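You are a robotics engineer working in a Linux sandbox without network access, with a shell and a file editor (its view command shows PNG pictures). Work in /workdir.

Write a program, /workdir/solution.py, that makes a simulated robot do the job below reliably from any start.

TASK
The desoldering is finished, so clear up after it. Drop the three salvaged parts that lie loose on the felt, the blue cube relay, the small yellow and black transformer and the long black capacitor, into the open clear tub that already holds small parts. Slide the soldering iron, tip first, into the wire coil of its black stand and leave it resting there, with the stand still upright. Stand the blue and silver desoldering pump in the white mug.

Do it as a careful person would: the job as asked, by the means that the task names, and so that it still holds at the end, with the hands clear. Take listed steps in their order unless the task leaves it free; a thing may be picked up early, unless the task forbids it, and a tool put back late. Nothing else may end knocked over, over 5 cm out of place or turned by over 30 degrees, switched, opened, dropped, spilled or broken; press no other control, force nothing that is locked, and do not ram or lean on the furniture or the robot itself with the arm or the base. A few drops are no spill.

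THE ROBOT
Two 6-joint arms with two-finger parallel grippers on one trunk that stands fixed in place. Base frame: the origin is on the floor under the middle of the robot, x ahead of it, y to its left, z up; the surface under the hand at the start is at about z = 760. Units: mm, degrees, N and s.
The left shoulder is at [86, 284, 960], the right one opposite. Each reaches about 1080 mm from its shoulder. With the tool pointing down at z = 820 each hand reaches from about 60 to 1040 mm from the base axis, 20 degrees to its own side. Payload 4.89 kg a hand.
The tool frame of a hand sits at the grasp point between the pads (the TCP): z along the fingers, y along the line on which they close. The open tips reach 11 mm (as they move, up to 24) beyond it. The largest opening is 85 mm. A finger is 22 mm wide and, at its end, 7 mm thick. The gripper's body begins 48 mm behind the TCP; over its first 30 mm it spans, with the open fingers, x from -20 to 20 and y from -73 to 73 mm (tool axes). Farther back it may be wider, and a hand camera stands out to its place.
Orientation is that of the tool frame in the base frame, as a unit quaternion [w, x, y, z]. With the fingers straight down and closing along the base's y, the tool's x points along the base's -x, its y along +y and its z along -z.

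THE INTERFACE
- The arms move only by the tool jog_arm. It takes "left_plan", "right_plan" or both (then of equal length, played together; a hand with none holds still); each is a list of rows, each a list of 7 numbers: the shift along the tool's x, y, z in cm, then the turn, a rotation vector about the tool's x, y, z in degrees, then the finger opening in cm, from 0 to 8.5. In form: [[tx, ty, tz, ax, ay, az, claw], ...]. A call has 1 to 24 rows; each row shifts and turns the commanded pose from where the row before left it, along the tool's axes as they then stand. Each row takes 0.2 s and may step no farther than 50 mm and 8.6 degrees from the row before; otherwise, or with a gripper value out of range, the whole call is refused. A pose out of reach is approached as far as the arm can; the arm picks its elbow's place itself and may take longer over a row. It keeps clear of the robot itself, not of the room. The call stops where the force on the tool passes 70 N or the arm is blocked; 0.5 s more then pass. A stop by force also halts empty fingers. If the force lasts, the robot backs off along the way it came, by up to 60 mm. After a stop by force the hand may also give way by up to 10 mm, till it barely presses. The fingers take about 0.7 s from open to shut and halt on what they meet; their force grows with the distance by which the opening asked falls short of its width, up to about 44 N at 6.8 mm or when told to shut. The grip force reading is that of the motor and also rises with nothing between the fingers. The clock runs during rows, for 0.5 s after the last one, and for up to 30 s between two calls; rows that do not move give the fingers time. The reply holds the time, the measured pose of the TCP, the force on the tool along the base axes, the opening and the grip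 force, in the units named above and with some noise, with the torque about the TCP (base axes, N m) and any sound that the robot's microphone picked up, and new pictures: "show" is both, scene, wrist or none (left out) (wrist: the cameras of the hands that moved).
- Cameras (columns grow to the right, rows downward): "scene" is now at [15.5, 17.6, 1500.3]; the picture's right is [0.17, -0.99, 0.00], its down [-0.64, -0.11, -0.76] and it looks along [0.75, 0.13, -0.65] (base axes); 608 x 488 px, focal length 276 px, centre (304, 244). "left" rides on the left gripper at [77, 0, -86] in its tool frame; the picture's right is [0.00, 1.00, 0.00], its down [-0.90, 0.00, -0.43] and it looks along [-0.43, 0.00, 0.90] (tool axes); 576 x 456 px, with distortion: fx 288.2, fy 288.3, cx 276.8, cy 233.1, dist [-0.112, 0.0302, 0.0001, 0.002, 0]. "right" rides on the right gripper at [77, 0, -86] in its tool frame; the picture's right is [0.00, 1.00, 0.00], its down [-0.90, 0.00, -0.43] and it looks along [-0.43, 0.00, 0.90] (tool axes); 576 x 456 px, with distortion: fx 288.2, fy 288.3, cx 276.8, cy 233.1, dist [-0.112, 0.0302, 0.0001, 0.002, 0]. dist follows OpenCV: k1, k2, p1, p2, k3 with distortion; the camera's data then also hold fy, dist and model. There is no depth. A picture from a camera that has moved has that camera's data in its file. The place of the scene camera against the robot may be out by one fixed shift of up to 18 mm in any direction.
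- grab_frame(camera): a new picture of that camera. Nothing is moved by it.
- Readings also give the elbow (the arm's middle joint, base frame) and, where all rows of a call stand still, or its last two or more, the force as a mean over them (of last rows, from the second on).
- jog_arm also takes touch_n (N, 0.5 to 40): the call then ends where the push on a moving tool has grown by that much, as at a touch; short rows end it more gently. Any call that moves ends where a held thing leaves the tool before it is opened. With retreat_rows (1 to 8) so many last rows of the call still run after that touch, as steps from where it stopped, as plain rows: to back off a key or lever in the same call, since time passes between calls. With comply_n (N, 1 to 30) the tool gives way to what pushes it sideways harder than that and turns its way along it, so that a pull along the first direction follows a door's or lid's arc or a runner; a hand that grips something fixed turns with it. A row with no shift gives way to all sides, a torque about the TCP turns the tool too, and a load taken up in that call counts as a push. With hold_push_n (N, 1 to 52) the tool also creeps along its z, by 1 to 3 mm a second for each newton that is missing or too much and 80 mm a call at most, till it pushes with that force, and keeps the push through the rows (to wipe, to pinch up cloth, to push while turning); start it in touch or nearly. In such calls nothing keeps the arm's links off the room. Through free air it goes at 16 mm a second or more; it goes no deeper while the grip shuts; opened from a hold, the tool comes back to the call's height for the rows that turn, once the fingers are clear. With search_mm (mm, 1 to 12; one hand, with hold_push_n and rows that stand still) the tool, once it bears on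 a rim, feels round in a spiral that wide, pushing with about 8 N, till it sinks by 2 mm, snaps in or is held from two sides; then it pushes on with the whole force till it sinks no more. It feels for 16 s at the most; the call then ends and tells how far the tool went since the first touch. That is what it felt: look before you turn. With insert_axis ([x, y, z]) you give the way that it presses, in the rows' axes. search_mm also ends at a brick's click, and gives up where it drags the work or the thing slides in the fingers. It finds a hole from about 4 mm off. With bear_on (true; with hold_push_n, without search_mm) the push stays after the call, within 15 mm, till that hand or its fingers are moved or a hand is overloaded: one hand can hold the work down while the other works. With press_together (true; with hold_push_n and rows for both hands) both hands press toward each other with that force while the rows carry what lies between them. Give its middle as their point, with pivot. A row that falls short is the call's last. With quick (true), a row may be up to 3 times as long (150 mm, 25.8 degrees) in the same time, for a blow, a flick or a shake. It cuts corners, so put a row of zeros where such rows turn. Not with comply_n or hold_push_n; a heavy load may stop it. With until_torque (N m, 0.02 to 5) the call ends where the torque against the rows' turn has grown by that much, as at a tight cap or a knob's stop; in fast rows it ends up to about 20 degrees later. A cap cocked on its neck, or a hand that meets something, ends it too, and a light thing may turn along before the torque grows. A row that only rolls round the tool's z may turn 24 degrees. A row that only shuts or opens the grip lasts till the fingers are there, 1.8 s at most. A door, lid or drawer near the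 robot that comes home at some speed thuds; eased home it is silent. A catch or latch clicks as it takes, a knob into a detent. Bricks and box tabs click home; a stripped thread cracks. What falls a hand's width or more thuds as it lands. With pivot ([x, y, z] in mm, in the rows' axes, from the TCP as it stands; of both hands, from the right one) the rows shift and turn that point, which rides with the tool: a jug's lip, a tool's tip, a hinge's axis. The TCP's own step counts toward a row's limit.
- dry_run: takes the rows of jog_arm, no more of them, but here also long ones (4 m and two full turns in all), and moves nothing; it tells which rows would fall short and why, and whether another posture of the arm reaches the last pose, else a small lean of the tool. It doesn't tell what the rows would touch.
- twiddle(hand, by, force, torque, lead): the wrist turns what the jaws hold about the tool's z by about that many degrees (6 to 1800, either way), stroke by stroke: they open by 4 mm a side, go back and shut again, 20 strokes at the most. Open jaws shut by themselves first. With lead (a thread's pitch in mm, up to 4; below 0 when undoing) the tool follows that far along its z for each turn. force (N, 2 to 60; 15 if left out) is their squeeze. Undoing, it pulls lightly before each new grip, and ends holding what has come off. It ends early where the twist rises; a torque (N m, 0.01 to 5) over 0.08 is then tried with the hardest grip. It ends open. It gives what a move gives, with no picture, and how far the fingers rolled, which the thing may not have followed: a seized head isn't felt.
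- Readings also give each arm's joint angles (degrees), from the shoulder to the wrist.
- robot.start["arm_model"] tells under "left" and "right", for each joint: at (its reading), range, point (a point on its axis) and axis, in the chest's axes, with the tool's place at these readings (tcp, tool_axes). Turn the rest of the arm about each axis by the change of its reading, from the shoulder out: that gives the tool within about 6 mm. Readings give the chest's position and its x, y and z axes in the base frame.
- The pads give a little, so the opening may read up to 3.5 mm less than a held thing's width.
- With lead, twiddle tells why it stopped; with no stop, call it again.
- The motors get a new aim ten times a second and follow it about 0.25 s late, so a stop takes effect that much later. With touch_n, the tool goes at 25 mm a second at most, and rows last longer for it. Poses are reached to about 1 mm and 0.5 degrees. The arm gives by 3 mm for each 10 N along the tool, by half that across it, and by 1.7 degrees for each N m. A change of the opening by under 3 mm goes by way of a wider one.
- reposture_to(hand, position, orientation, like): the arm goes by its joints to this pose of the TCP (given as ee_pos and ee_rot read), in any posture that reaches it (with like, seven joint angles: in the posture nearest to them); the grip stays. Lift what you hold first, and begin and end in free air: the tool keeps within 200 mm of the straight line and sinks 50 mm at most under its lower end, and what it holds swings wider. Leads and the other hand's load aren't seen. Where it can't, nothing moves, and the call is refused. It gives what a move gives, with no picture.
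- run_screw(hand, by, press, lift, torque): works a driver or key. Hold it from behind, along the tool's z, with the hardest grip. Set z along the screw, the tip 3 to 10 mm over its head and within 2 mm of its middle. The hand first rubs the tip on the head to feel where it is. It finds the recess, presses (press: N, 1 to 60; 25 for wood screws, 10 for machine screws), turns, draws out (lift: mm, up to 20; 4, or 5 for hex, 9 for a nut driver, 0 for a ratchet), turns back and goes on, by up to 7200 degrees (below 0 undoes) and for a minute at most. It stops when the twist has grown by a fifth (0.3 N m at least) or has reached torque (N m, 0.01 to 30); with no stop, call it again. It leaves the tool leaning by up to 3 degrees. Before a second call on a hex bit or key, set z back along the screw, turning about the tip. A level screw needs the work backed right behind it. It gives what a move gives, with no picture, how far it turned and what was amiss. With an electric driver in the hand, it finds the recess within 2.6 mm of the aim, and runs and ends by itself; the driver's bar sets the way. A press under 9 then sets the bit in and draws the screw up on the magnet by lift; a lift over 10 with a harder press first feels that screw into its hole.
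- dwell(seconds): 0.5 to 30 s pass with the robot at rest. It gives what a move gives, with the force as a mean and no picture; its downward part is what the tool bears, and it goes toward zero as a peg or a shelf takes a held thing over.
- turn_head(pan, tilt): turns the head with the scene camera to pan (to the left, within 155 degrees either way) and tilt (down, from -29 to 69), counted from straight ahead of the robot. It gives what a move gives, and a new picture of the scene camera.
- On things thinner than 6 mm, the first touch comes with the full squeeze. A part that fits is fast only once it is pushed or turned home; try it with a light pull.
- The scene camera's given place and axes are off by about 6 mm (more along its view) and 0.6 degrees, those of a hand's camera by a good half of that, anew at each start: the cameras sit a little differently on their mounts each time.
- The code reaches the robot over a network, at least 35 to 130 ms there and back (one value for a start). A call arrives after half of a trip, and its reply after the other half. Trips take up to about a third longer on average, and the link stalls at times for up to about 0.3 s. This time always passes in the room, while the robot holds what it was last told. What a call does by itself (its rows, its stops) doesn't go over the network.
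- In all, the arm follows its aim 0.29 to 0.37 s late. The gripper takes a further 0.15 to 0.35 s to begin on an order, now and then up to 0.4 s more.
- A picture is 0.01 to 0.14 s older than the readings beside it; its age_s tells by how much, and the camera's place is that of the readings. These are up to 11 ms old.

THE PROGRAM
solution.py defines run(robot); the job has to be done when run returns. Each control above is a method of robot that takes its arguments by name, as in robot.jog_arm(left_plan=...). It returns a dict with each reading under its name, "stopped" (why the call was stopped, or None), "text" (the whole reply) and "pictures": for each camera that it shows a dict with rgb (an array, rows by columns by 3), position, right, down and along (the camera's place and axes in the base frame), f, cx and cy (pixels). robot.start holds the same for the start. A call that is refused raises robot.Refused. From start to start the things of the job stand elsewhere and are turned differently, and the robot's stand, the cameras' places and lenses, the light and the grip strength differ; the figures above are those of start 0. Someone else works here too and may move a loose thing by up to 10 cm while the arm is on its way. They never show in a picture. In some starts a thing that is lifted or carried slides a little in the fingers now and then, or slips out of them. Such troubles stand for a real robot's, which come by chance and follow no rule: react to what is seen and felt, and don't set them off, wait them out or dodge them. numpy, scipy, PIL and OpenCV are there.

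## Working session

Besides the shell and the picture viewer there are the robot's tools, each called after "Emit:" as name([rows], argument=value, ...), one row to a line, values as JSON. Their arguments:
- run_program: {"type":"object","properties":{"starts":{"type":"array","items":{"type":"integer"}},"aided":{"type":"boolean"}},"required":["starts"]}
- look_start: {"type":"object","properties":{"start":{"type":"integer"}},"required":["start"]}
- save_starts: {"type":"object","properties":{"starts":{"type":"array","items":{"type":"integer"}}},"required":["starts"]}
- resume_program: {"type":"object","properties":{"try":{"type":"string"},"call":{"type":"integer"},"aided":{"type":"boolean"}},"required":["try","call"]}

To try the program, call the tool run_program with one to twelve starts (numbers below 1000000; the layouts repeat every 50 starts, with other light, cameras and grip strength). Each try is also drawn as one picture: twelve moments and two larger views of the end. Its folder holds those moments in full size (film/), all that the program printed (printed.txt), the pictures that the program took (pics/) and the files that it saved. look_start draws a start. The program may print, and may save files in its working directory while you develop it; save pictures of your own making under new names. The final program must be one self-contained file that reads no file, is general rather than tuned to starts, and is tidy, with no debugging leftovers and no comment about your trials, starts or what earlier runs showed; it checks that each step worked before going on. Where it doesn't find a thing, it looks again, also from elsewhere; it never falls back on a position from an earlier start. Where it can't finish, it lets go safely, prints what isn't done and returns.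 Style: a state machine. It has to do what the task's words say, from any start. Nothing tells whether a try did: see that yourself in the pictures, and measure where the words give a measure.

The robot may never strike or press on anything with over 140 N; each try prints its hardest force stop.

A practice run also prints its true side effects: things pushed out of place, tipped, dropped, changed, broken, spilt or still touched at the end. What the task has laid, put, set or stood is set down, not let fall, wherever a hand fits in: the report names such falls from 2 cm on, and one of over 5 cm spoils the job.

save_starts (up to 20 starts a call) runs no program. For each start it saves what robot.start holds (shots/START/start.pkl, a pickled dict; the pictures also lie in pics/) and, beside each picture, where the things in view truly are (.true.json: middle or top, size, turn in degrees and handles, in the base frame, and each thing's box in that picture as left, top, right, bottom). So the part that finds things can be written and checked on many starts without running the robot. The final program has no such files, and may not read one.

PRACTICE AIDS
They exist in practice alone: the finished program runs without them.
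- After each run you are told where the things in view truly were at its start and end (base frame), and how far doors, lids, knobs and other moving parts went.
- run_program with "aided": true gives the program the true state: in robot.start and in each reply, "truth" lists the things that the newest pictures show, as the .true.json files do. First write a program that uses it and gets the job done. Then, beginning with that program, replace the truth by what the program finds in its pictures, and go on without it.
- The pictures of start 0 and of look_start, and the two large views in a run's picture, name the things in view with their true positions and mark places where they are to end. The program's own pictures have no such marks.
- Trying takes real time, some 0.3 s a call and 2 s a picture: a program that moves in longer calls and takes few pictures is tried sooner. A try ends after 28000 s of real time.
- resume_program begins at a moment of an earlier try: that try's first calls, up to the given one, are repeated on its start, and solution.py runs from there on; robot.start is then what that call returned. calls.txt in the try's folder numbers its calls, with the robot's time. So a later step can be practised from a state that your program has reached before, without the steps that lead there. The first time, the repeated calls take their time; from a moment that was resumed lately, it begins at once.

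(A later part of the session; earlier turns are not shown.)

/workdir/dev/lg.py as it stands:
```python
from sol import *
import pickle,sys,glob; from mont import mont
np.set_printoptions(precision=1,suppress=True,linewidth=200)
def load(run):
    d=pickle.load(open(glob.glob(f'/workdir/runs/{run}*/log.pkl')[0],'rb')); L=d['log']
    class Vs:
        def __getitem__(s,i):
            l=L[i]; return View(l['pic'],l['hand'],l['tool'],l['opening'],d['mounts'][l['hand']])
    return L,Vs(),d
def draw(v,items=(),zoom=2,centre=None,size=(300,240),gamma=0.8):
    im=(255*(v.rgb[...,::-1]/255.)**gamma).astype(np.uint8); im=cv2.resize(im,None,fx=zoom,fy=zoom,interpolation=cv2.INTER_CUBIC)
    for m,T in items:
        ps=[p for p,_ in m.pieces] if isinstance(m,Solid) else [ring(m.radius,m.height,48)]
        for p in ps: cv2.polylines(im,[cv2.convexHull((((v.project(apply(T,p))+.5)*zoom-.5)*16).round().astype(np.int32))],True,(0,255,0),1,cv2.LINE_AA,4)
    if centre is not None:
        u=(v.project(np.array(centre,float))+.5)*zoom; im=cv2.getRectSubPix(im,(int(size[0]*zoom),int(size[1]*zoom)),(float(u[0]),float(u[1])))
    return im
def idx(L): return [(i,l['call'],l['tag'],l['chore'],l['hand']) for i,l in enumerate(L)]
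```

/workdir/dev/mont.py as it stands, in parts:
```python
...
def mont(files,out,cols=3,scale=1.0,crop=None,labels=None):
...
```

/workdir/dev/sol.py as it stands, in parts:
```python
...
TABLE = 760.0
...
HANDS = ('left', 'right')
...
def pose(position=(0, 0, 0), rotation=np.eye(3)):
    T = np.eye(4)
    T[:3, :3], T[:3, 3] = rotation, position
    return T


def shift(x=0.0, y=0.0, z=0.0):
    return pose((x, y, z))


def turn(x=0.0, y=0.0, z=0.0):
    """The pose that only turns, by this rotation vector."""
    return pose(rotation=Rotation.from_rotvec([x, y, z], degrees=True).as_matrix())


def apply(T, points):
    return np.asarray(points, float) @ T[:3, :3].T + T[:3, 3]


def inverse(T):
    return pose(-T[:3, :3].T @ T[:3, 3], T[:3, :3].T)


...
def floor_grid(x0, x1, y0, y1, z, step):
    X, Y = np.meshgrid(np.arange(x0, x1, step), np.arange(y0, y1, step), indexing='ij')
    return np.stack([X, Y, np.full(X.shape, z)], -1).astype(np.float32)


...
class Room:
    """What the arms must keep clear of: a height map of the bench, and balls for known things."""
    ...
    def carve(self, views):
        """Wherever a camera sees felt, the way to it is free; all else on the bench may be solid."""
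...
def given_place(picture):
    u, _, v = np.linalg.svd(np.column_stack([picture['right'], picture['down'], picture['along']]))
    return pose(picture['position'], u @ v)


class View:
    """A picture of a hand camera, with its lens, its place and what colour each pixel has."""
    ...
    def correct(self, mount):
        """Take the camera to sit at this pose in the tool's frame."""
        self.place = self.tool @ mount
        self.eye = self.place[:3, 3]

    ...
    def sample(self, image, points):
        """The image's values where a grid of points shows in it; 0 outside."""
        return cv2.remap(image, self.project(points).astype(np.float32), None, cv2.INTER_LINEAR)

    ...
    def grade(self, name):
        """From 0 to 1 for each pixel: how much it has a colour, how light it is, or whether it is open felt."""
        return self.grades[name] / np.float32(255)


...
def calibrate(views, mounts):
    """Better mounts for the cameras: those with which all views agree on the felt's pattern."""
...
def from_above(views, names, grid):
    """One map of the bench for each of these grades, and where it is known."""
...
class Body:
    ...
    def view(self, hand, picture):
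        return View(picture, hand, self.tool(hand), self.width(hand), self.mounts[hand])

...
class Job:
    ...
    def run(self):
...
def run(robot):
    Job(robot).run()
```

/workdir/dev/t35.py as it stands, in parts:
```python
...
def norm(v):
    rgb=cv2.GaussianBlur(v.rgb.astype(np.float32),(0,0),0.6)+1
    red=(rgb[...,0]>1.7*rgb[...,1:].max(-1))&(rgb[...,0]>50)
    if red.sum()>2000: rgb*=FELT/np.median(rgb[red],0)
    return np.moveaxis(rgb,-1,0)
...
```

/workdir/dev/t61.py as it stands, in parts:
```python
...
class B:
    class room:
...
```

```bash
cd /workdir; cat src/c_view.py; grep -n "^def \|^class \|^[A-Z_, ]* = " src/a_base.py src/d_things.py | cut -c1-150; ls shots/0 shots/0/pics; ls runs/*/log.pkl | wc -l
```

```text
# ---------------------------------------------------------------- pictures

FELT = np.array([150.0, 69.0, 67.0], np.float32)
LIGHT_RANGE = 3.6


def ramp(x, low, high):
    """0 at `low`, 1 at `high`, straight between them."""
    return np.clip((x - low) / (high - low), 0, 1).astype(np.float32)


def given_place(picture):
    u, _, v = np.linalg.svd(np.column_stack([picture['right'], picture['down'], picture['along']]))
    return pose(picture['position'], u @ v)


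class View:
    """A picture of a hand camera, with its lens, its place and what colour each pixel has."""

    def __init__(self, picture, hand, tool, opening, mount):
        self.rgb, self.hand, self.tool = picture['rgb'], hand, tool
        self.focal = np.float32([picture['f'], picture.get('fy', picture['f'])])
        self.centre = np.float32([picture['cx'], picture['cy']])
        self.lens = np.float32(picture.get('dist', np.zeros(5)))
        self.correct(mount)
        self.seen = self.outside(tool, finger_solids(opening))
        self.seen[int(0.89 * len(self.seen)):] = 0
        self.classify()

    def correct(self, mount):
        """Take the camera to sit at this pose in the tool's frame."""
        self.place = self.tool @ mount
        self.eye = self.place[:3, 3]

    def distort(self, x, y):
        k1, k2, p1, p2, k3 = self.lens
        r = x * x + y * y
        gain = 1 + r * (k1 + r * (k2 + r * k3))
        return x * gain + 2 * p1 * x * y + p2 * (r + 2 * x * x), y * gain + p1 * (r + 2 * y * y) + 2 * p2 * x * y

    def project(self, points):
        q = (points - self.eye.astype(np.float32)) @ self.place[:3, :3].astype(np.float32)
        depth = np.maximum(q[..., 2], 1e-3)
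        x, y = self.distort(np.clip(q[..., 0] / depth, -2, 2), np.clip(q[..., 1] / depth, -2, 2))
        return np.stack([x, y], -1) * self.focal + self.centre

    def on_plane(self, pixels, z):
        """Where these pixels' rays meet the height z."""
        goal = (np.asarray(pixels, float) - self.centre) / self.focal
        x, y = goal[..., 0], goal[..., 1]
        for _ in range(8):
            a, b = self.distort(x, y)
            x, y = x + goal[..., 0] - a, y + goal[..., 1] - b
        ray = np.stack([x, y, np.ones_like(x)], -1) @ self.place[:3, :3].T
        return self.eye + ray * ((z - self.eye[2]) / ray[..., 2])[..., None]

    def sample(self, image, points):
        """The image's values where a grid of points shows in it; 0 outside."""
        return cv2.remap(image, self.project(points).astype(np.float32), None, cv2.INTER_LINEAR)

    def outside(self, T, solids):
        """1 for the pixels that these convex solids at T leave free."""
        mask = np.ones(self.rgb.shape[:2], np.float32)
        for points in solids:
            cv2.fillConvexPoly(mask, cv2.convexHull(self.project(apply(T, points)).round().astype(np.int32)), 0)
        return cv2.erode(mask, np.ones((7, 7), np.uint8))

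    def without(self, T, solids):
        """The same view, with what these solids cover left out."""
        view = copy.copy(self)
        view.seen = self.seen * self.outside(T, solids)
        return view

    def classify(self):
        """Grade each pixel for each colour, with the felt as the reference for light and cast."""
        rgb = cv2.GaussianBlur(self.rgb.astype(np.float32), (0, 0), 0.6) + 1
        red = (rgb[..., 0] > 1.7 * rgb[..., 1:].max(-1)) & (rgb[..., 0] > 50)
        if red.sum() > 2000:
            rgb *= FELT / np.median(rgb[red], 0)
        r, g, b = np.moveaxis(rgb, -1, 0)
        redness = (r - (g + b) / 2) / (r + (g + b) / 2 + 6)
        amber = (g - b) / (g + 20)
        blue = ramp((b - np.maximum(r, g)) / (b + 20), 0.1, 0.3)
        yellow = ramp(amber, 0.12, 0.3) * ramp(g / r, 0.55, 0.7) * ramp(g / r, 1.2, 1.05)
        green = ramp((g - r) / (g + 20), 0.1, 0.22)
        plain = (1 - ramp(redness, 0.1, 0.24)) * (1 - blue) * (1 - yellow) * (1 - green)
        felt = ramp(redness, 0.08, 0.18) * ramp(amber, 0.3, 0.15) * ramp(amber, -0.3, -0.15)
        black, peak = plain * ramp(g, 115, 85), rgb.max(-1)
        bare = ((felt > 0.5) & (r - np.maximum(g, b) > 16)).astype(np.uint8)
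        bare = cv2.morphologyEx(bare, cv2.MORPH_CLOSE, np.ones((2, 2), np.uint8))
        _, parts, stats, _ = cv2.connectedComponentsWithStats(cv2.erode(bare, np.ones((3, 3), np.uint8)))
        grades = dict(felt=felt, blue=blue, yellow=yellow, grey=plain, white=plain * ramp(g, 85, 125), black=black,
                      coal=np.maximum(plain * ramp(g, 150, 120), ramp(peak, 80, 60)), amber=np.maximum(yellow, black),
                      ink=np.maximum(plain, ramp(peak, 58, 42)), dull=np.maximum(felt, 0.85 * plain),
                      any=1 - felt, light=np.log(b / 10 + 1) / LIGHT_RANGE,
                      bare=((parts > 0) & (stats[parts, cv2.CC_STAT_AREA] > 400)) * self.seen)
        self.grades = {name: cv2.convertScaleAbs(grade, alpha=255) for name, grade in grades.items()}

    def grade(self, name):
        """From 0 to 1 for each pixel: how much it has a colour, how light it is, or whether it is open felt."""
        return self.grades[name] / np.float32(255)


def felt_matches(views, step=1.25, half=16, reach=12):
    """Rows (view, pixel, other view, pixel) of spots of felt that show in two views."""
    grid = floor_grid(380, 1020, -520, 520, TABLE, step)
    layers = []
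    for view in views:
        shade = view.sample(np.log(view.rgb[..., :2].sum(-1, dtype=np.float32) + 20), grid)
        felt = cv2.morphologyEx(view.grade('bare'), cv2.MORPH_CLOSE, np.ones((7, 7)))
        mask = (view.sample(felt, grid) > 0.99).astype(np.float32)
        fine, coarse = (cv2.GaussianBlur(shade * mask, (0, 0), s) / (cv2.GaussianBlur(mask, (0, 0), s) + 1e-4)
                        for s in (1.2, 5.0))
        layers.append(((fine - coarse) * mask, cv2.blur(mask, (2 * half + 1,) * 2) > 0.98))
    wide, rows = half + reach, []
    lattice = np.zeros(grid.shape[:2], bool)
    lattice[wide:-wide:20, wide:-wide:20] = True
    for (i, (a, a_whole)), (j, (b, b_whole)) in itertools.combinations(enumerate(layers), 2):
        spots = np.argwhere(lattice & a_whole & b_whole)
        for r, c in spots[::len(spots) // 90 + 1]:
            match = cv2.matchTemplate(b[r - wide:r + wide + 1, c - wide:c + wide + 1],
                                      a[r - half:r + half + 1, c - half:c + half + 1], cv2.TM_CCOEFF_NORMED)
            _, best, _, (x, y) = cv2.minMaxLoc(match)
            if best > 0.55 and 0 < min(x, y) and max(x, y) < 2 * reach:
                vertex = [(p - n) / (2 * (p - 2 * m + n) - 1e-9) for p, m, n in
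                          (match[y - 1:y + 2, x], match[y, x - 1:x + 2])]
                offset = step * np.array([y - reach + vertex[0], x - reach + vertex[1], 0])
                rows.append((i, *views[i].project(grid[r, c]), j, *views[j].project(grid[r, c] + offset)))
    return np.array(rows).reshape(-1, 6)


def calibrate(views, mounts):
    """Better mounts for the cameras: those with which all views agree on the felt's pattern."""
    rows = felt_matches(views)
    spread = np.array([3, 3, 4, 0.4, 0.4, 0.4] * 2 + [0.5])

    def corrected(x):
        return {hand: mounts[hand] @ shift(*c[:3]) @ turn(*c[3:]) for hand, c in zip(HANDS, (x[:6], x[6:12]))}

    def misfit(x):
        ends, trial = np.zeros((2, len(rows), 3)), corrected(x)
        for k, view in enumerate(views):
            view.correct(trial[view.hand])
            for side in (0, 1):
                mine = rows[:, 3 * side] == k
                ends[side, mine] = view.on_plane(rows[mine, 3 * side + 1:3 * side + 3], TABLE + x[12])
        error = (ends[0] - ends[1])[:, :2]
        return np.r_[(error / (1 + dot(error, error) / 4)[:, None] ** 0.4).ravel(), x / spread]

    x = least_squares(misfit, np.zeros(13), x_scale=spread, max_nfev=15).x
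    misfit(x)
    return corrected(x)
src/a_base.py:18:TABLE = 760.0
src/a_base.py:19:HIGH = 1185.0
src/a_base.py:20:HANDS = ('left', 'right')
src/a_base.py:21:OTHER = dict(left='right', right='left')
src/a_base.py:22:SIDE = dict(left=1, right=-1)
src/a_base.py:23:UP = np.array([0.0, 0.0, 1.0])
src/a_base.py:24:NOTHING = np.zeros((0, 4))
src/a_base.py:27:class Trouble(Exception):
src/a_base.py:33:def unit(v):
src/a_base.py:38:def dot(a, b):
src/a_base.py:42:def heading(degrees):
src/a_base.py:46:def pose(position=(0, 0, 0), rotation=np.eye(3)):
src/a_base.py:47:    T = np.eye(4)
src/a_base.py:52:def shift(x=0.0, y=0.0, z=0.0):
src/a_base.py:56:def turn(x=0.0, y=0.0, z=0.0):
src/a_base.py:61:def apply(T, points):
src/a_base.py:65:def inverse(T):
src/a_base.py:69:def about(frame, move):
src/a_base.py:74:def yaw_of(T):
src/a_base.py:78:def gap(A, B):
src/a_base.py:84:def between(A, B, step=10.0, angle=3.0):
src/a_base.py:89:    T = np.tile(np.eye(4), (len(t), 1, 1))
src/a_base.py:95:def downward(yaw, pitch=0.0, roll=0.0):
src/a_base.py:100:def ring(radius, z=0.0, count=24):
src/a_base.py:105:def box(*ranges):
src/a_base.py:109:def beads(a, b, radius, count):
src/a_base.py:114:def moved(T, balls):
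src/a_base.py:118:def lowest(balls):
src/a_base.py:122:def nearness(balls, others):
src/a_base.py:129:def floor_grid(x0, x1, y0, y1, z, step):
src/a_base.py:130:    X, Y = np.meshgrid(np.arange(x0, x1, step), np.arange(y0, y1, step), indexing='ij')
src/d_things.py:4:def climb(score, steps, rounds=5):
src/d_things.py:23:def from_above(views, names, grid):
src/d_things.py:36:def around(point, reach):
src/d_things.py:40:def rod(*profile):
src/d_things.py:45:class Shape:
src/d_things.py:58:class Solid(Shape):
src/d_things.py:111:            T = shift(x, y, TABLE + self.rest) @ turn(z=yaw) @ shift(-point[0], -point[1])
src/d_things.py:194:                T = self.fit(best, T)
src/d_things.py:203:        T = self.fit(views, T)
src/d_things.py:207:class Tool(Solid):
src/d_things.py:260:class Vessel(Shape):
src/d_things.py:295:        T = shift(*grid[r + edge, c + edge, :2], TABLE)
src/d_things.py:303:def wall(radii, heights, size, count):
src/d_things.py:308:RELAY = Solid('relay', [(box((-7.8, 7.8), (-7.6, 7.6), (0, 15)), 'blue')], [(0, 0, 7, 10)],
src/d_things.py:310:TRANSFORMER = Solid('transformer', [(box((-8, 8), (-3.5, 3.5), (1, 14)), 'amber'),
src/d_things.py:314:CAPACITOR = Solid('capacitor', rod((-16.5, 16.5, 6.3, 6.3, 'ink')), beads((-11, 0, 0), (11, 0, 0), 7, 3),
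src/d_things.py:316:IRON = Tool('iron', [(0, 12, 0.7, 2, 'grey'), (12, 59, 3.8, 3.7, 'grey'), (59, 68, 7, 7, 'grey'),
src/d_things.py:323:PUMP = Tool('pump', [(0, 10, 1.7, 2.7, 'grey'), (10, 87, 9.8, 10, 'grey'), (87, 132, 10.5, 10.5, 'blue'),
src/d_things.py:328:COIL = shift(-12.5, 54.4, 107.5) @ turn(z=90) @ turn(y=-52)
src/d_things.py:329:STAND = Solid('stand', [(box((0, 67.5), (-39, 39), (0, 14)), 'coal'),
src/d_things.py:336:TUB = Vessel('tub', 50.3, 56, 4.0, 'felt', 0.12,
src/d_things.py:338:MUG = Vessel('mug', 37.0, 95, 4.5, 'grey', 0.2,
src/d_things.py:340:PARTS = (RELAY, TRANSFORMER, CAPACITOR)
src/d_things.py:342:FALLEN = {part: Solid(part.name, [(part.corners, 'any')], part.balls, part.rest, part.level, ('any', (0, 0)),
src/d_things.py:344:THINGS = (STAND, TUB, MUG, IRON, PUMP, *PARTS)
src/d_things.py:345:BENCH = (300, 1160, -580, 580)
shots/0:
pics
start.pkl

shots/0/pics:
000_left.json
000_left.png
000_left.true.json
000_right.json
000_right.png
000_right.true.json
000_scene.json
000_scene.png
000_scene.true.json
94
```

```bash
cd /workdir && cat dev/tab.py | head -20; cat > dev/t70.py <<'E'
from lg import *
import json
ims=[]
for s in range(50):
    st=pickle.load(open(f'/workdir/shots/{s}/start.pkl','rb'))
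    tr={}
    for c in ('scene','left','right'):
        d=json.load(open(f'/workdir/shots/{s}/pics/000_{c}.true.json'))
        for t in (d if isinstance(d,list) else d.get('things',[])): tr[t['name']]=t
    t=tr.get('soldering iron stand'); 
    if t is None: 
        t=tr['black speaker cabinet']; B=shift(*t['centre'][:2],0)@turn(z=t['yaw']+90)@shift(88,-569)
    else: B=shift(*t['centre'][:2],0)@turn(z=t['yaw']+117)
    g=apply(B,floor_grid(-480,130,-720,420,TABLE,3.0))
    out=np.zeros((*g.shape[:2],3),np.float32); best=np.zeros(g.shape[:2])
    for c in ('scene','left','right'):
        p=st['pictures'][c]; P=given_place(p)
        v=View.__new__(View); v.rgb=p['rgb']; v.tool=P; v.focal=np.float32([p['f'],p.get('fy',p['f'])]); v.centre=np.float32([p['cx'],p['cy']]); v.lens=np.float32(p.get('dist',np.zeros(5))); v.correct(np.eye(4))
        im=v.sample(v.rgb.astype(np.float32),g); red=(im[...,0]>1.25*im[...,1]+8).astype(np.float32)
        w=cv2.blur(red,(15,15))**3/np.linalg.norm(g-v.eye,axis=-1)**2+1e-12*(im.sum(-1)>0)*(2 if c=='scene' else 1)
        m=w>best; out[m]=im[m]; best[m]=w[m]
    ims.append(np.ascontiguousarray((255*(out[::-1,::-1,::-1]/255)**.7).astype(np.uint8)))
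mont(ims[:25],'/workdir/view/a.png',5,labels=list(map(str,range(25)))); mont(ims[25:],'/workdir/view/b.png',5,labels=list(map(str,range(25,50))))
E
cd dev && python t70.py
```

```text
import json,glob,pickle,sys
import numpy as np
def truth(s):
    d={}
    for f in glob.glob(f'/workdir/shots/{s}/pics/*.true.json'):
        for t in json.load(open(f))['things']: d[t['name']]=t
    return d
if __name__=='__main__':
    S=sorted(int(p.split('/')[-1]) for p in glob.glob('/workdir/shots/*'))
    names=set()
    for s in S: names|=set(truth(s))
    for n in sorted(names):
        print(n)
        for s in S:
            t=truth(s).get(n)
            if t and 'moves' not in t: print('  ',s,t.get('centre',t.get('top')),t.get('size'),t.get('yaw'),t.get('tilt'),t.get('foot_top_z'),t.get('handles',''))
```

View /workdir/view/a.png

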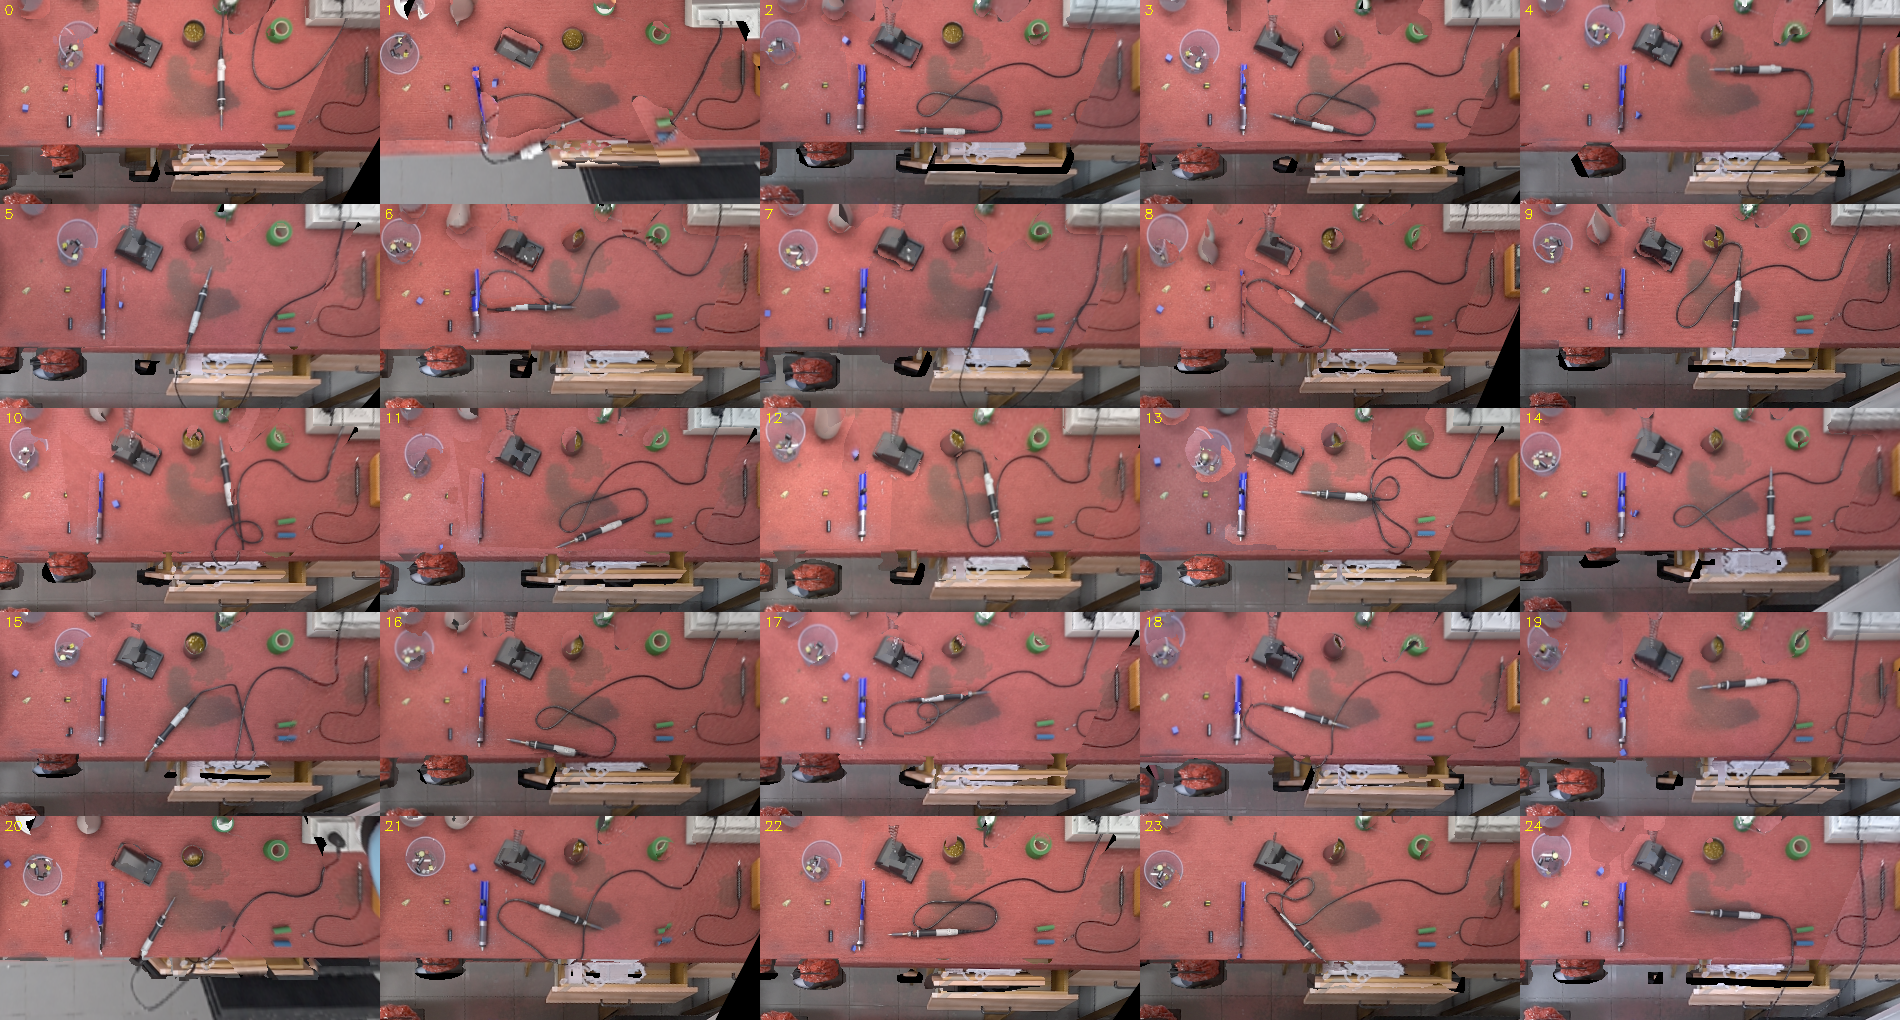

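View /workdir/view/b.png

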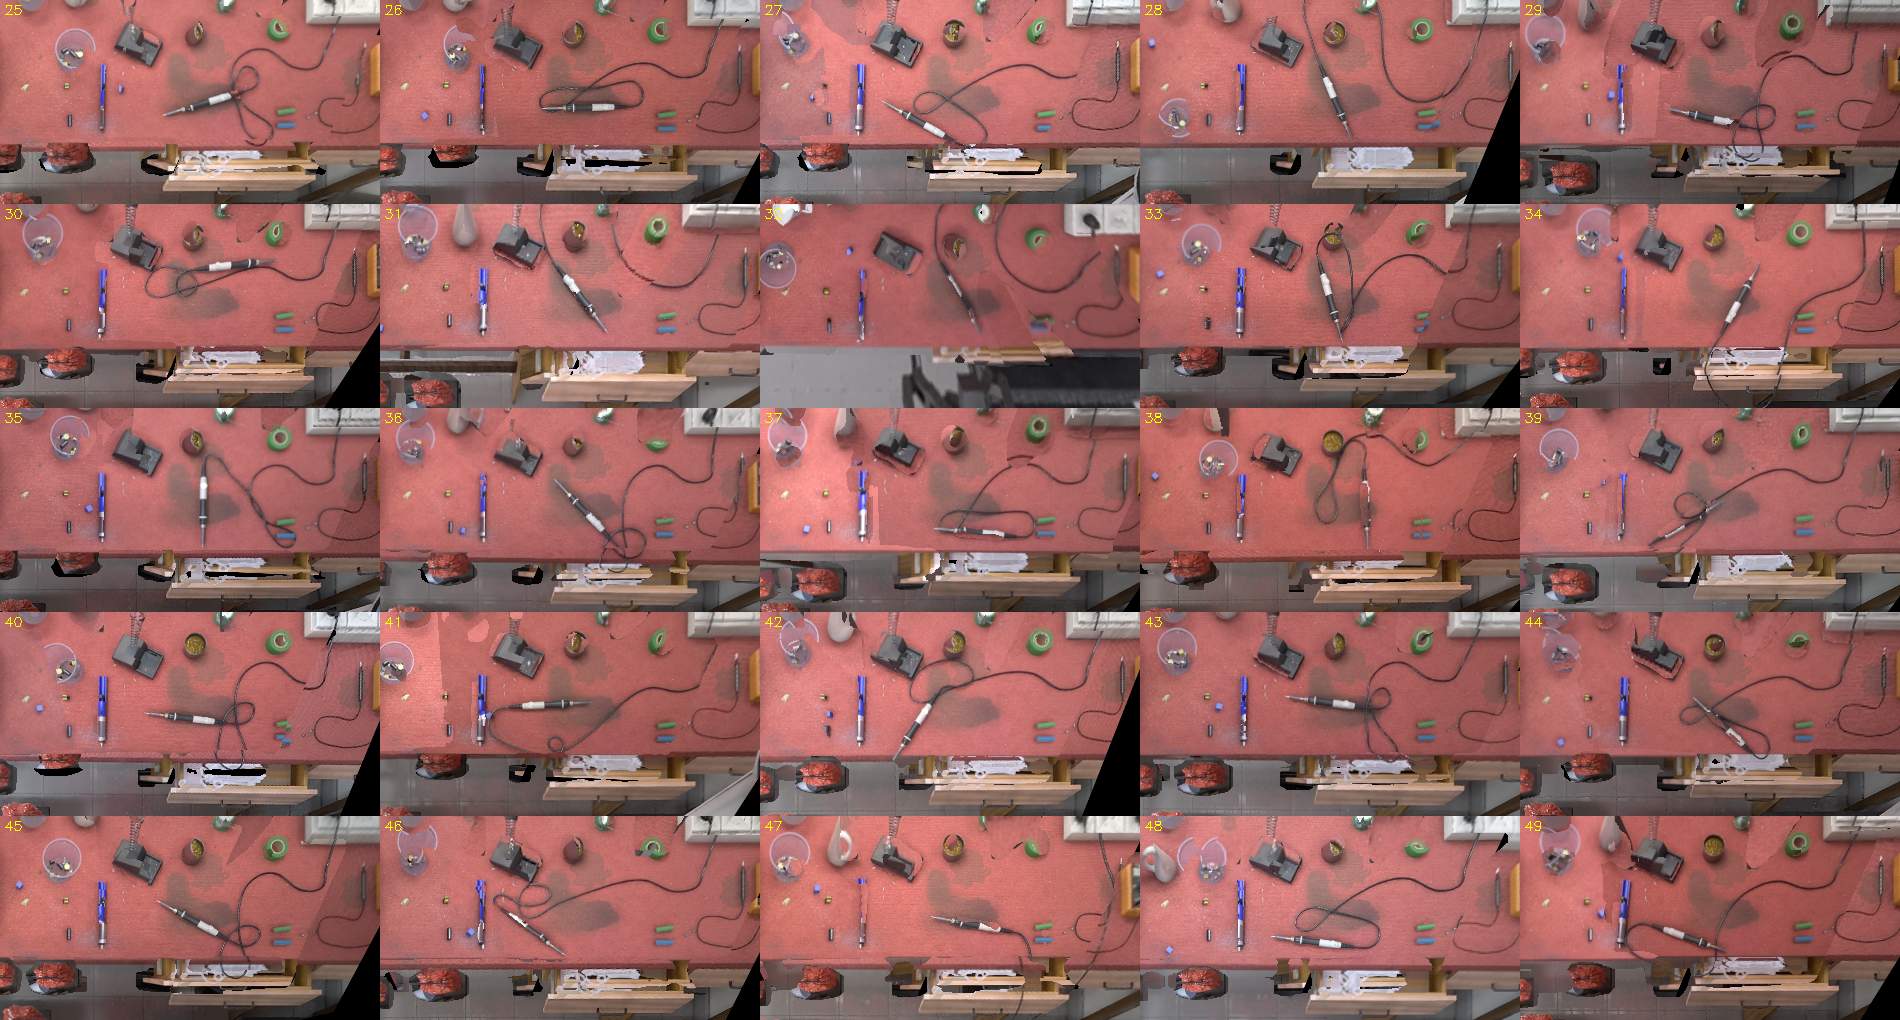

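```bash
cd /workdir; cat runs/062_start41/pics/046_right.json; sed -n 1,57p src/d_things.py; sed -n 303,345p src/d_things.py; cat > dev/rp.py <<'E'
from lg import *
import json,os
def pic(f):
    p=json.load(open(f[:-4]+'.json')); p=p.get('camera',p) if isinstance(p.get('camera'),dict) else p
    p['rgb']=np.ascontiguousarray(cv2.imread(f)[...,::-1]); return p
def views(run,upto=999,opening=85):
    s=int(run.split('start')[1])%50; st=pickle.load(open(f'/workdir/shots/{s}/start.pkl','rb'))
    def tool(h):
        w,x,y,z=st[h+'_ee_rot']; return pose(st[h+'_ee_pos'],Rotation.from_quat([x,y,z,w]).as_matrix())
    M={h:inverse(tool(h))@given_place(st['pictures'][h]) for h in HANDS}; out={}
    for f in sorted(glob.glob(f'/workdir/runs/{run}/pics/*.png')):
        n,h=os.path.basename(f)[:-4].split('_'); n=int(n)
        if 0<n<=upto and h in HANDS:
            p=pic(f); out[n]=View(p,h,given_place(p)@inverse(M[h]),opening,M[h])
    return out,M,st
E
```

```text
{"position": [600.9, 29.5, 1031.1], "right": [1.0, -0.0021, 0.0], "down": [-0.0017, -0.8102, 0.5861], "along": [-0.0012, -0.5861, -0.8102], "f": 288.2, "cx": 276.8, "cy": 233.1, "fy": 288.3, "dist": [-0.112, 0.0302, 0.0001, 0.002, 0], "model": "radial", "age_s": 0.021}
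# ---------------------------------------------------------------- finding things

def climb(score, steps, rounds=5):
    """The offsets from zero that maximise a score, by ever finer trial steps along each axis."""
    x = np.zeros(len(steps))
    best = score(x)
    for fineness in 0.5 ** np.arange(rounds):
        for _ in range(10):
            start = x
            for move in np.diag(steps) * fineness:
                for trial in (x + move, x - move):
                    if (value := score(trial)) > best:
                        x, best = trial, value
                        break
            if x is start:
                break
            if (value := score(2 * x - start)) > best:
                x, best = 2 * x - start, value
    return x


def from_above(views, names, grid):
    """One map of the bench for each of these grades, and where it is known."""
    total, weight = 0, 1e-9
    for view in views:
        image = np.dstack([view.grade(name) for name in names])
        pixels = view.project(grid).astype(np.float32)
        sharpness = (300.0 / np.linalg.norm(grid - np.float32(view.eye), axis=-1)) ** 2
        share = cv2.remap(view.seen, pixels, None, cv2.INTER_LINEAR) * sharpness
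        total = total + np.atleast_3d(cv2.remap(image, pixels, None, cv2.INTER_LINEAR)) * share[..., None]
        weight = weight + share
    return total / weight[..., None], weight > 0.01


def around(point, reach):
    return point[0] - reach, point[0] + reach, point[1] - reach, point[1] + reach


def rod(*profile):
    """Pieces of a round thing along x, from rows (from, to, radius there, radius here, colour)."""
    return [(np.vstack([ring(r0, a, 16), ring(r1, b, 16)])[:, [2, 0, 1]], colour) for a, b, r0, r1, colour in profile]


class Shape:
    """What is known of a thing's looks, and of the room it takes."""
    cord_ends = NOTHING

    def showing(self, views, T, count=3):
        """The views that show a thing at T best."""
        def worth(view):
            points = apply(T, self.corners)
            share = view.sample(view.seen, points[None]).mean()
            return share ** 3 / np.linalg.norm(points.mean(0) - view.eye) if share > self.enough else 0
        return sorted((v for v in views if worth(v)), key=worth, reverse=True)[:count]


def wall(radii, heights, size, count):
    """Balls that stand for the wall of a round vessel."""
    return np.vstack([np.column_stack([ring(r, z, count), np.full(count, size)]) for r, z in zip(radii, heights)])


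RELAY = Solid('relay', [(box((-7.8, 7.8), (-7.6, 7.6), (0, 15)), 'blue')], [(0, 0, 7, 10)],
              rest=0, level=11, anchor=('blue', (0, 0)), symmetry=90, least=0.38, ground='dull')
TRANSFORMER = Solid('transformer', [(box((-8, 8), (-3.5, 3.5), (1, 14)), 'amber'),
                                    (box((-6, 6), (3.5, 6.5), (3, 12)), 'yellow'),
                                    (box((-6, 6), (-6.5, -3.5), (3, 12)), 'yellow')], [(0, 0, 7, 10)],
                    rest=0, level=10, anchor=('amber', (0, 0)), symmetry=180)
CAPACITOR = Solid('capacitor', rod((-16.5, 16.5, 6.3, 6.3, 'ink')), beads((-11, 0, 0), (11, 0, 0), 7, 3),
                  rest=6.3, level=7, anchor=('ink', (0, 0)), symmetry=180, least=0.52)
IRON = Tool('iron', [(0, 12, 0.7, 2, 'grey'), (12, 59, 3.8, 3.7, 'grey'), (59, 68, 7, 7, 'grey'),
                     (68, 86, 9, 10, 'black'), (86, 90, 11.3, 11.3, 'white'), (90, 104, 11, 9.2, 'black'),
                     (104, 142.5, 9.2, 9.5, 'black'), (142.5, 185, 9.6, 9.6, 'white'),
                     (185, 206.5, 9.6, 7.7, 'white'), (206.5, 244, 6.3, 4, 'black')],
            np.vstack([beads((4, 0, 0), (56, 0, 0), 5, 6), beads((72, 0, 0), (236, 0, 0), 11, 12)]),
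            rest=11.3, level=13, anchor=('white', (172, 0)))
IRON.cord_ends = np.array([[284.0, 0, 0, 3]])
PUMP = Tool('pump', [(0, 10, 1.7, 2.7, 'grey'), (10, 87, 9.8, 10, 'grey'), (87, 132, 10.5, 10.5, 'blue'),
                     (132, 156, 10.5, 10.5, 'any'), (156, 207, 10.5, 10.5, 'blue')],
            np.vstack([[(4, 0, 0, 4)], beads((20, 0, 0), (198, 0, 0), 11, 14)]),
            rest=10.5, level=12, anchor=('blue', (118, 0)))
# The coil's frame in the stand's: the origin in the mouth, x out of it along the coil.
COIL = shift(-12.5, 54.4, 107.5) @ turn(z=90) @ turn(y=-52)
STAND = Solid('stand', [(box((0, 67.5), (-39, 39), (0, 14)), 'coal'),
                        (np.vstack([box((-67.5, 4), (-39, 39), [0]), box([2], (-38.3, 38.3), [35]),
                                    box([-66.5], (-38.3, 38.3), [18])]), 'coal')]
              + [(apply(COIL, p), colour) for p, colour in rod((-16, 0, 15.5, 17.5, 'black'))],
              [(x, y, 8, 26) for x in (-46, 0, 46) for y in (-18, 18)]
              + list(moved(COIL, beads((-75, 0, 0), (-8, 0, 0), np.linspace(10, 19, 5), 5))),
              rest=0, level=18, anchor=('coal', (0, 0)), plan=2, least=0.45)
TUB = Vessel('tub', 50.3, 56, 4.0, 'felt', 0.12,
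             np.vstack([wall((50, 48, 46), (52, 36, 20), 4, 36), [(0, 0, -26, 40)]]))
MUG = Vessel('mug', 37.0, 95, 4.5, 'grey', 0.2,
             np.vstack([wall((36,) * 4, (90, 68, 46, 24), 6, 20), wall((62, 62), (66, 40), 16, 16)]))
PARTS = (RELAY, TRANSFORMER, CAPACITOR)
# A part that has fallen may lie on any side, so that only its size tells.
FALLEN = {part: Solid(part.name, [(part.corners, 'any')], part.balls, part.rest, part.level, ('any', (0, 0)),
                      part.symmetry, least=0.5) for part in PARTS}
THINGS = (STAND, TUB, MUG, IRON, PUMP, *PARTS)
BENCH = (300, 1160, -580, 580)
```

```bash
cd /workdir/dev && cat > t71.py <<'E'
from rp import *
V,M,st=views('062_start41',66,32)
M=calibrate(list(V.values()),M)
ims=[];lab=[]
for z in (3,8,13):
  for n in (46,50,55,60,66):
    g=floor_grid(514,614,-55,45,TABLE+z,0.3); v=V[n]
    im=v.sample(v.rgb,g)[::-1,::-1,::-1].copy(); im=(255*(im/255)**.7).astype(np.uint8)
    for k in range(0,101,10):
        c=int(k/0.3); im[min(c,333),::4]=255; im[::4,min(c,333)]=255
    ims.append(im); lab.append(f'{n} z{z}')
mont(ims,'/workdir/view/a.png',5,labels=lab)
for n in (46,50,55,60,66): print(n,V[n].eye)
E
python t71.py
```

```text
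46 [ 602.8   28.6 1029.6]
50 [ 697.6  -34.  1061.7]
55 [ 566.9  -35.3 1119.4]
60 [599.4 -94.2 955.2]
66 [574.1 -34.9 901. ]
```

View /workdir/view/a.png

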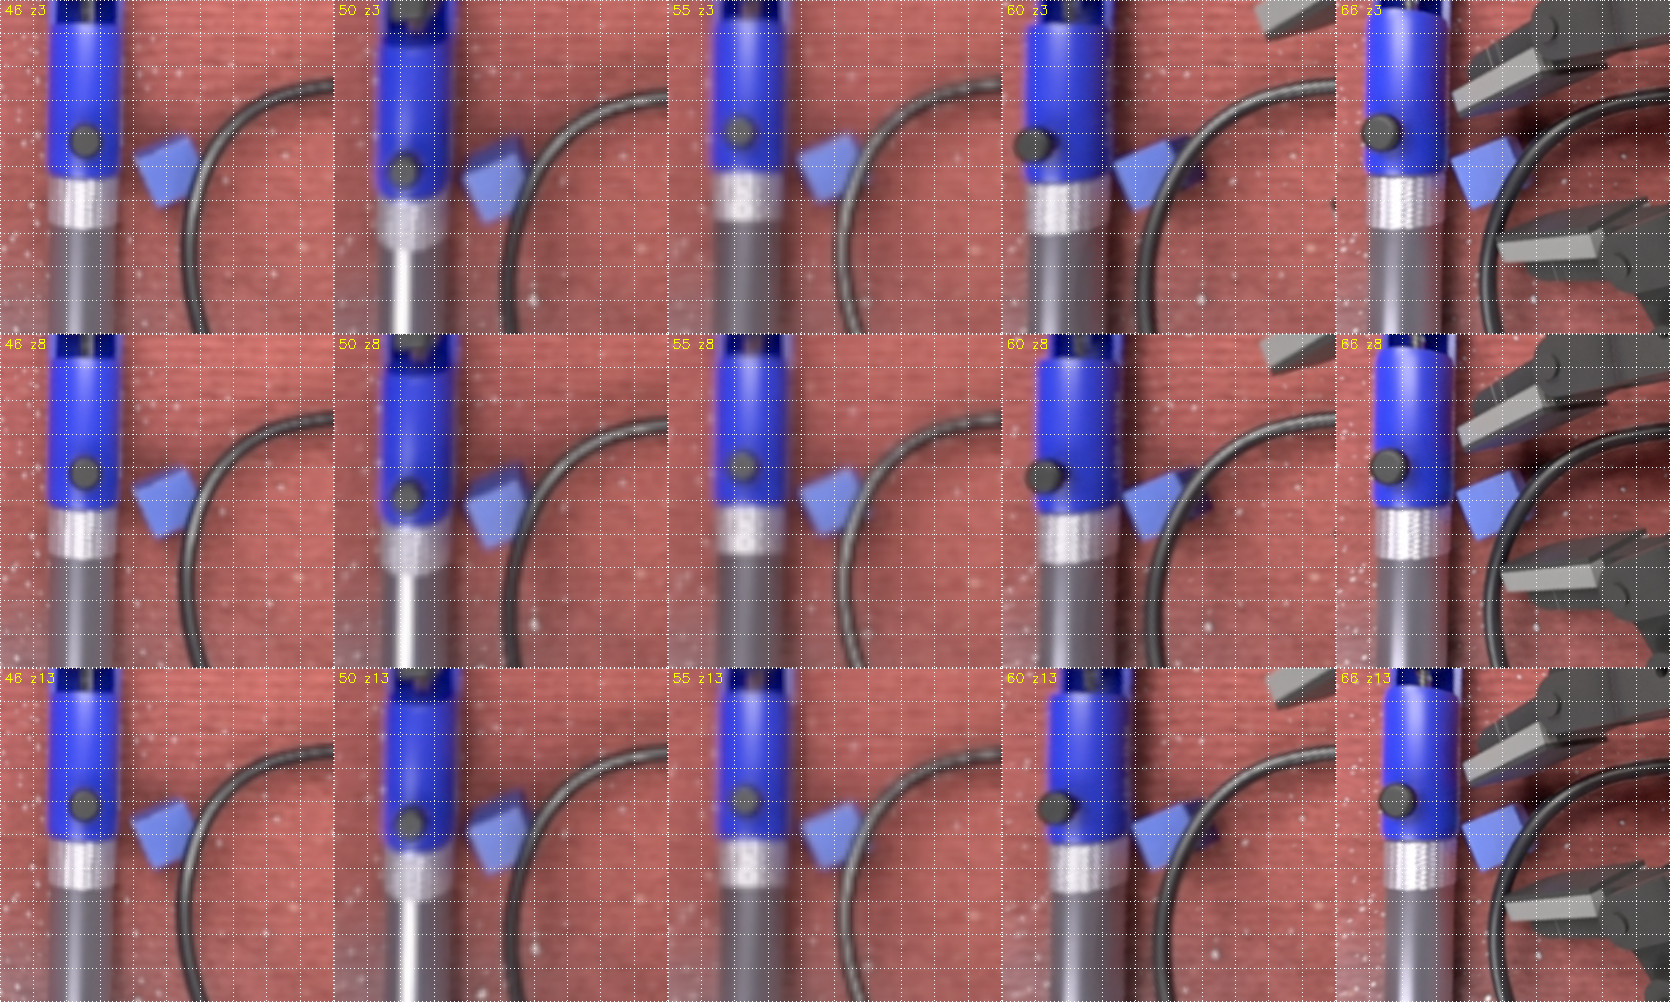

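```bash
cd /workdir/dev && cat > t72.py <<'E'
from rp import *
def cords(view, area):
    grid = floor_grid(*area, TABLE + 4, 1.0)
    covered = np.uint8(view.sample(view.grade('felt') * view.seen, grid) < 0.7)
    wide = cv2.dilate(cv2.erode(covered, np.ones((9, 9), np.uint8)), np.ones((13, 13), np.uint8))
    _, parts, stats, _ = cv2.connectedComponentsWithStats(covered & ~wide)
    long = np.hypot(stats[:, cv2.CC_STAT_WIDTH], stats[:, cv2.CC_STAT_HEIGHT]) > 22
    return grid[(parts > 0) & long[parts]]
ims=[]
for s in range(40,50):
    V,M,st=views(f'062_start{s}',60); V=list(V.values())[:12]
    M=calibrate(V,M); room=Room(); room.carve(V)
    felt=(from_above(V,['bare'],room.cells)[0]>0.8).sum((1,2)); b=np.flatnonzero(felt>0.35*felt.max()); e=room.cells[b[[0,-1]],0,0]
    print(s,e)
    for ed in e[:1 if s>41 else 2]:
        area=(ed-60,ed+60,-900,900); g=floor_grid(*area,TABLE+4,1.0)
        tot=0;W=1e-9
        for v in V:
            w=v.sample(v.seen,g)*(300/np.linalg.norm(g-v.eye,axis=-1))**6; tot=tot+w[...,None]*v.sample(v.rgb,g); W=W+w
        im=(tot/W[...,None]).astype(np.uint8)[...,::-1].copy(); cnt=np.zeros(im.shape[:2])
        for v in V:
            p=cords(v,area); cnt[(p[:,0]-area[0]).round().astype(int),(p[:,1]+900).round().astype(int)]+=1
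        im[cnt==1]=(0,255,255); im[cnt>1]=(0,255,0); ims.append(im[::-1,::-1].copy())
mont(ims,'/workdir/view/a.png',1)
E
python t72.py
```

```text
40 [ 408. 1152.]
41 [ 456. 1200.]
42 [ 504. 1232.]
43 [ 504. 1232.]
44 [ 456. 1200.]
45 [ 408. 1152.]
46 [ 504. 1232.]
47 [ 504. 1232.]
48 [ 504. 1232.]
49 [ 504. 1232.]
```

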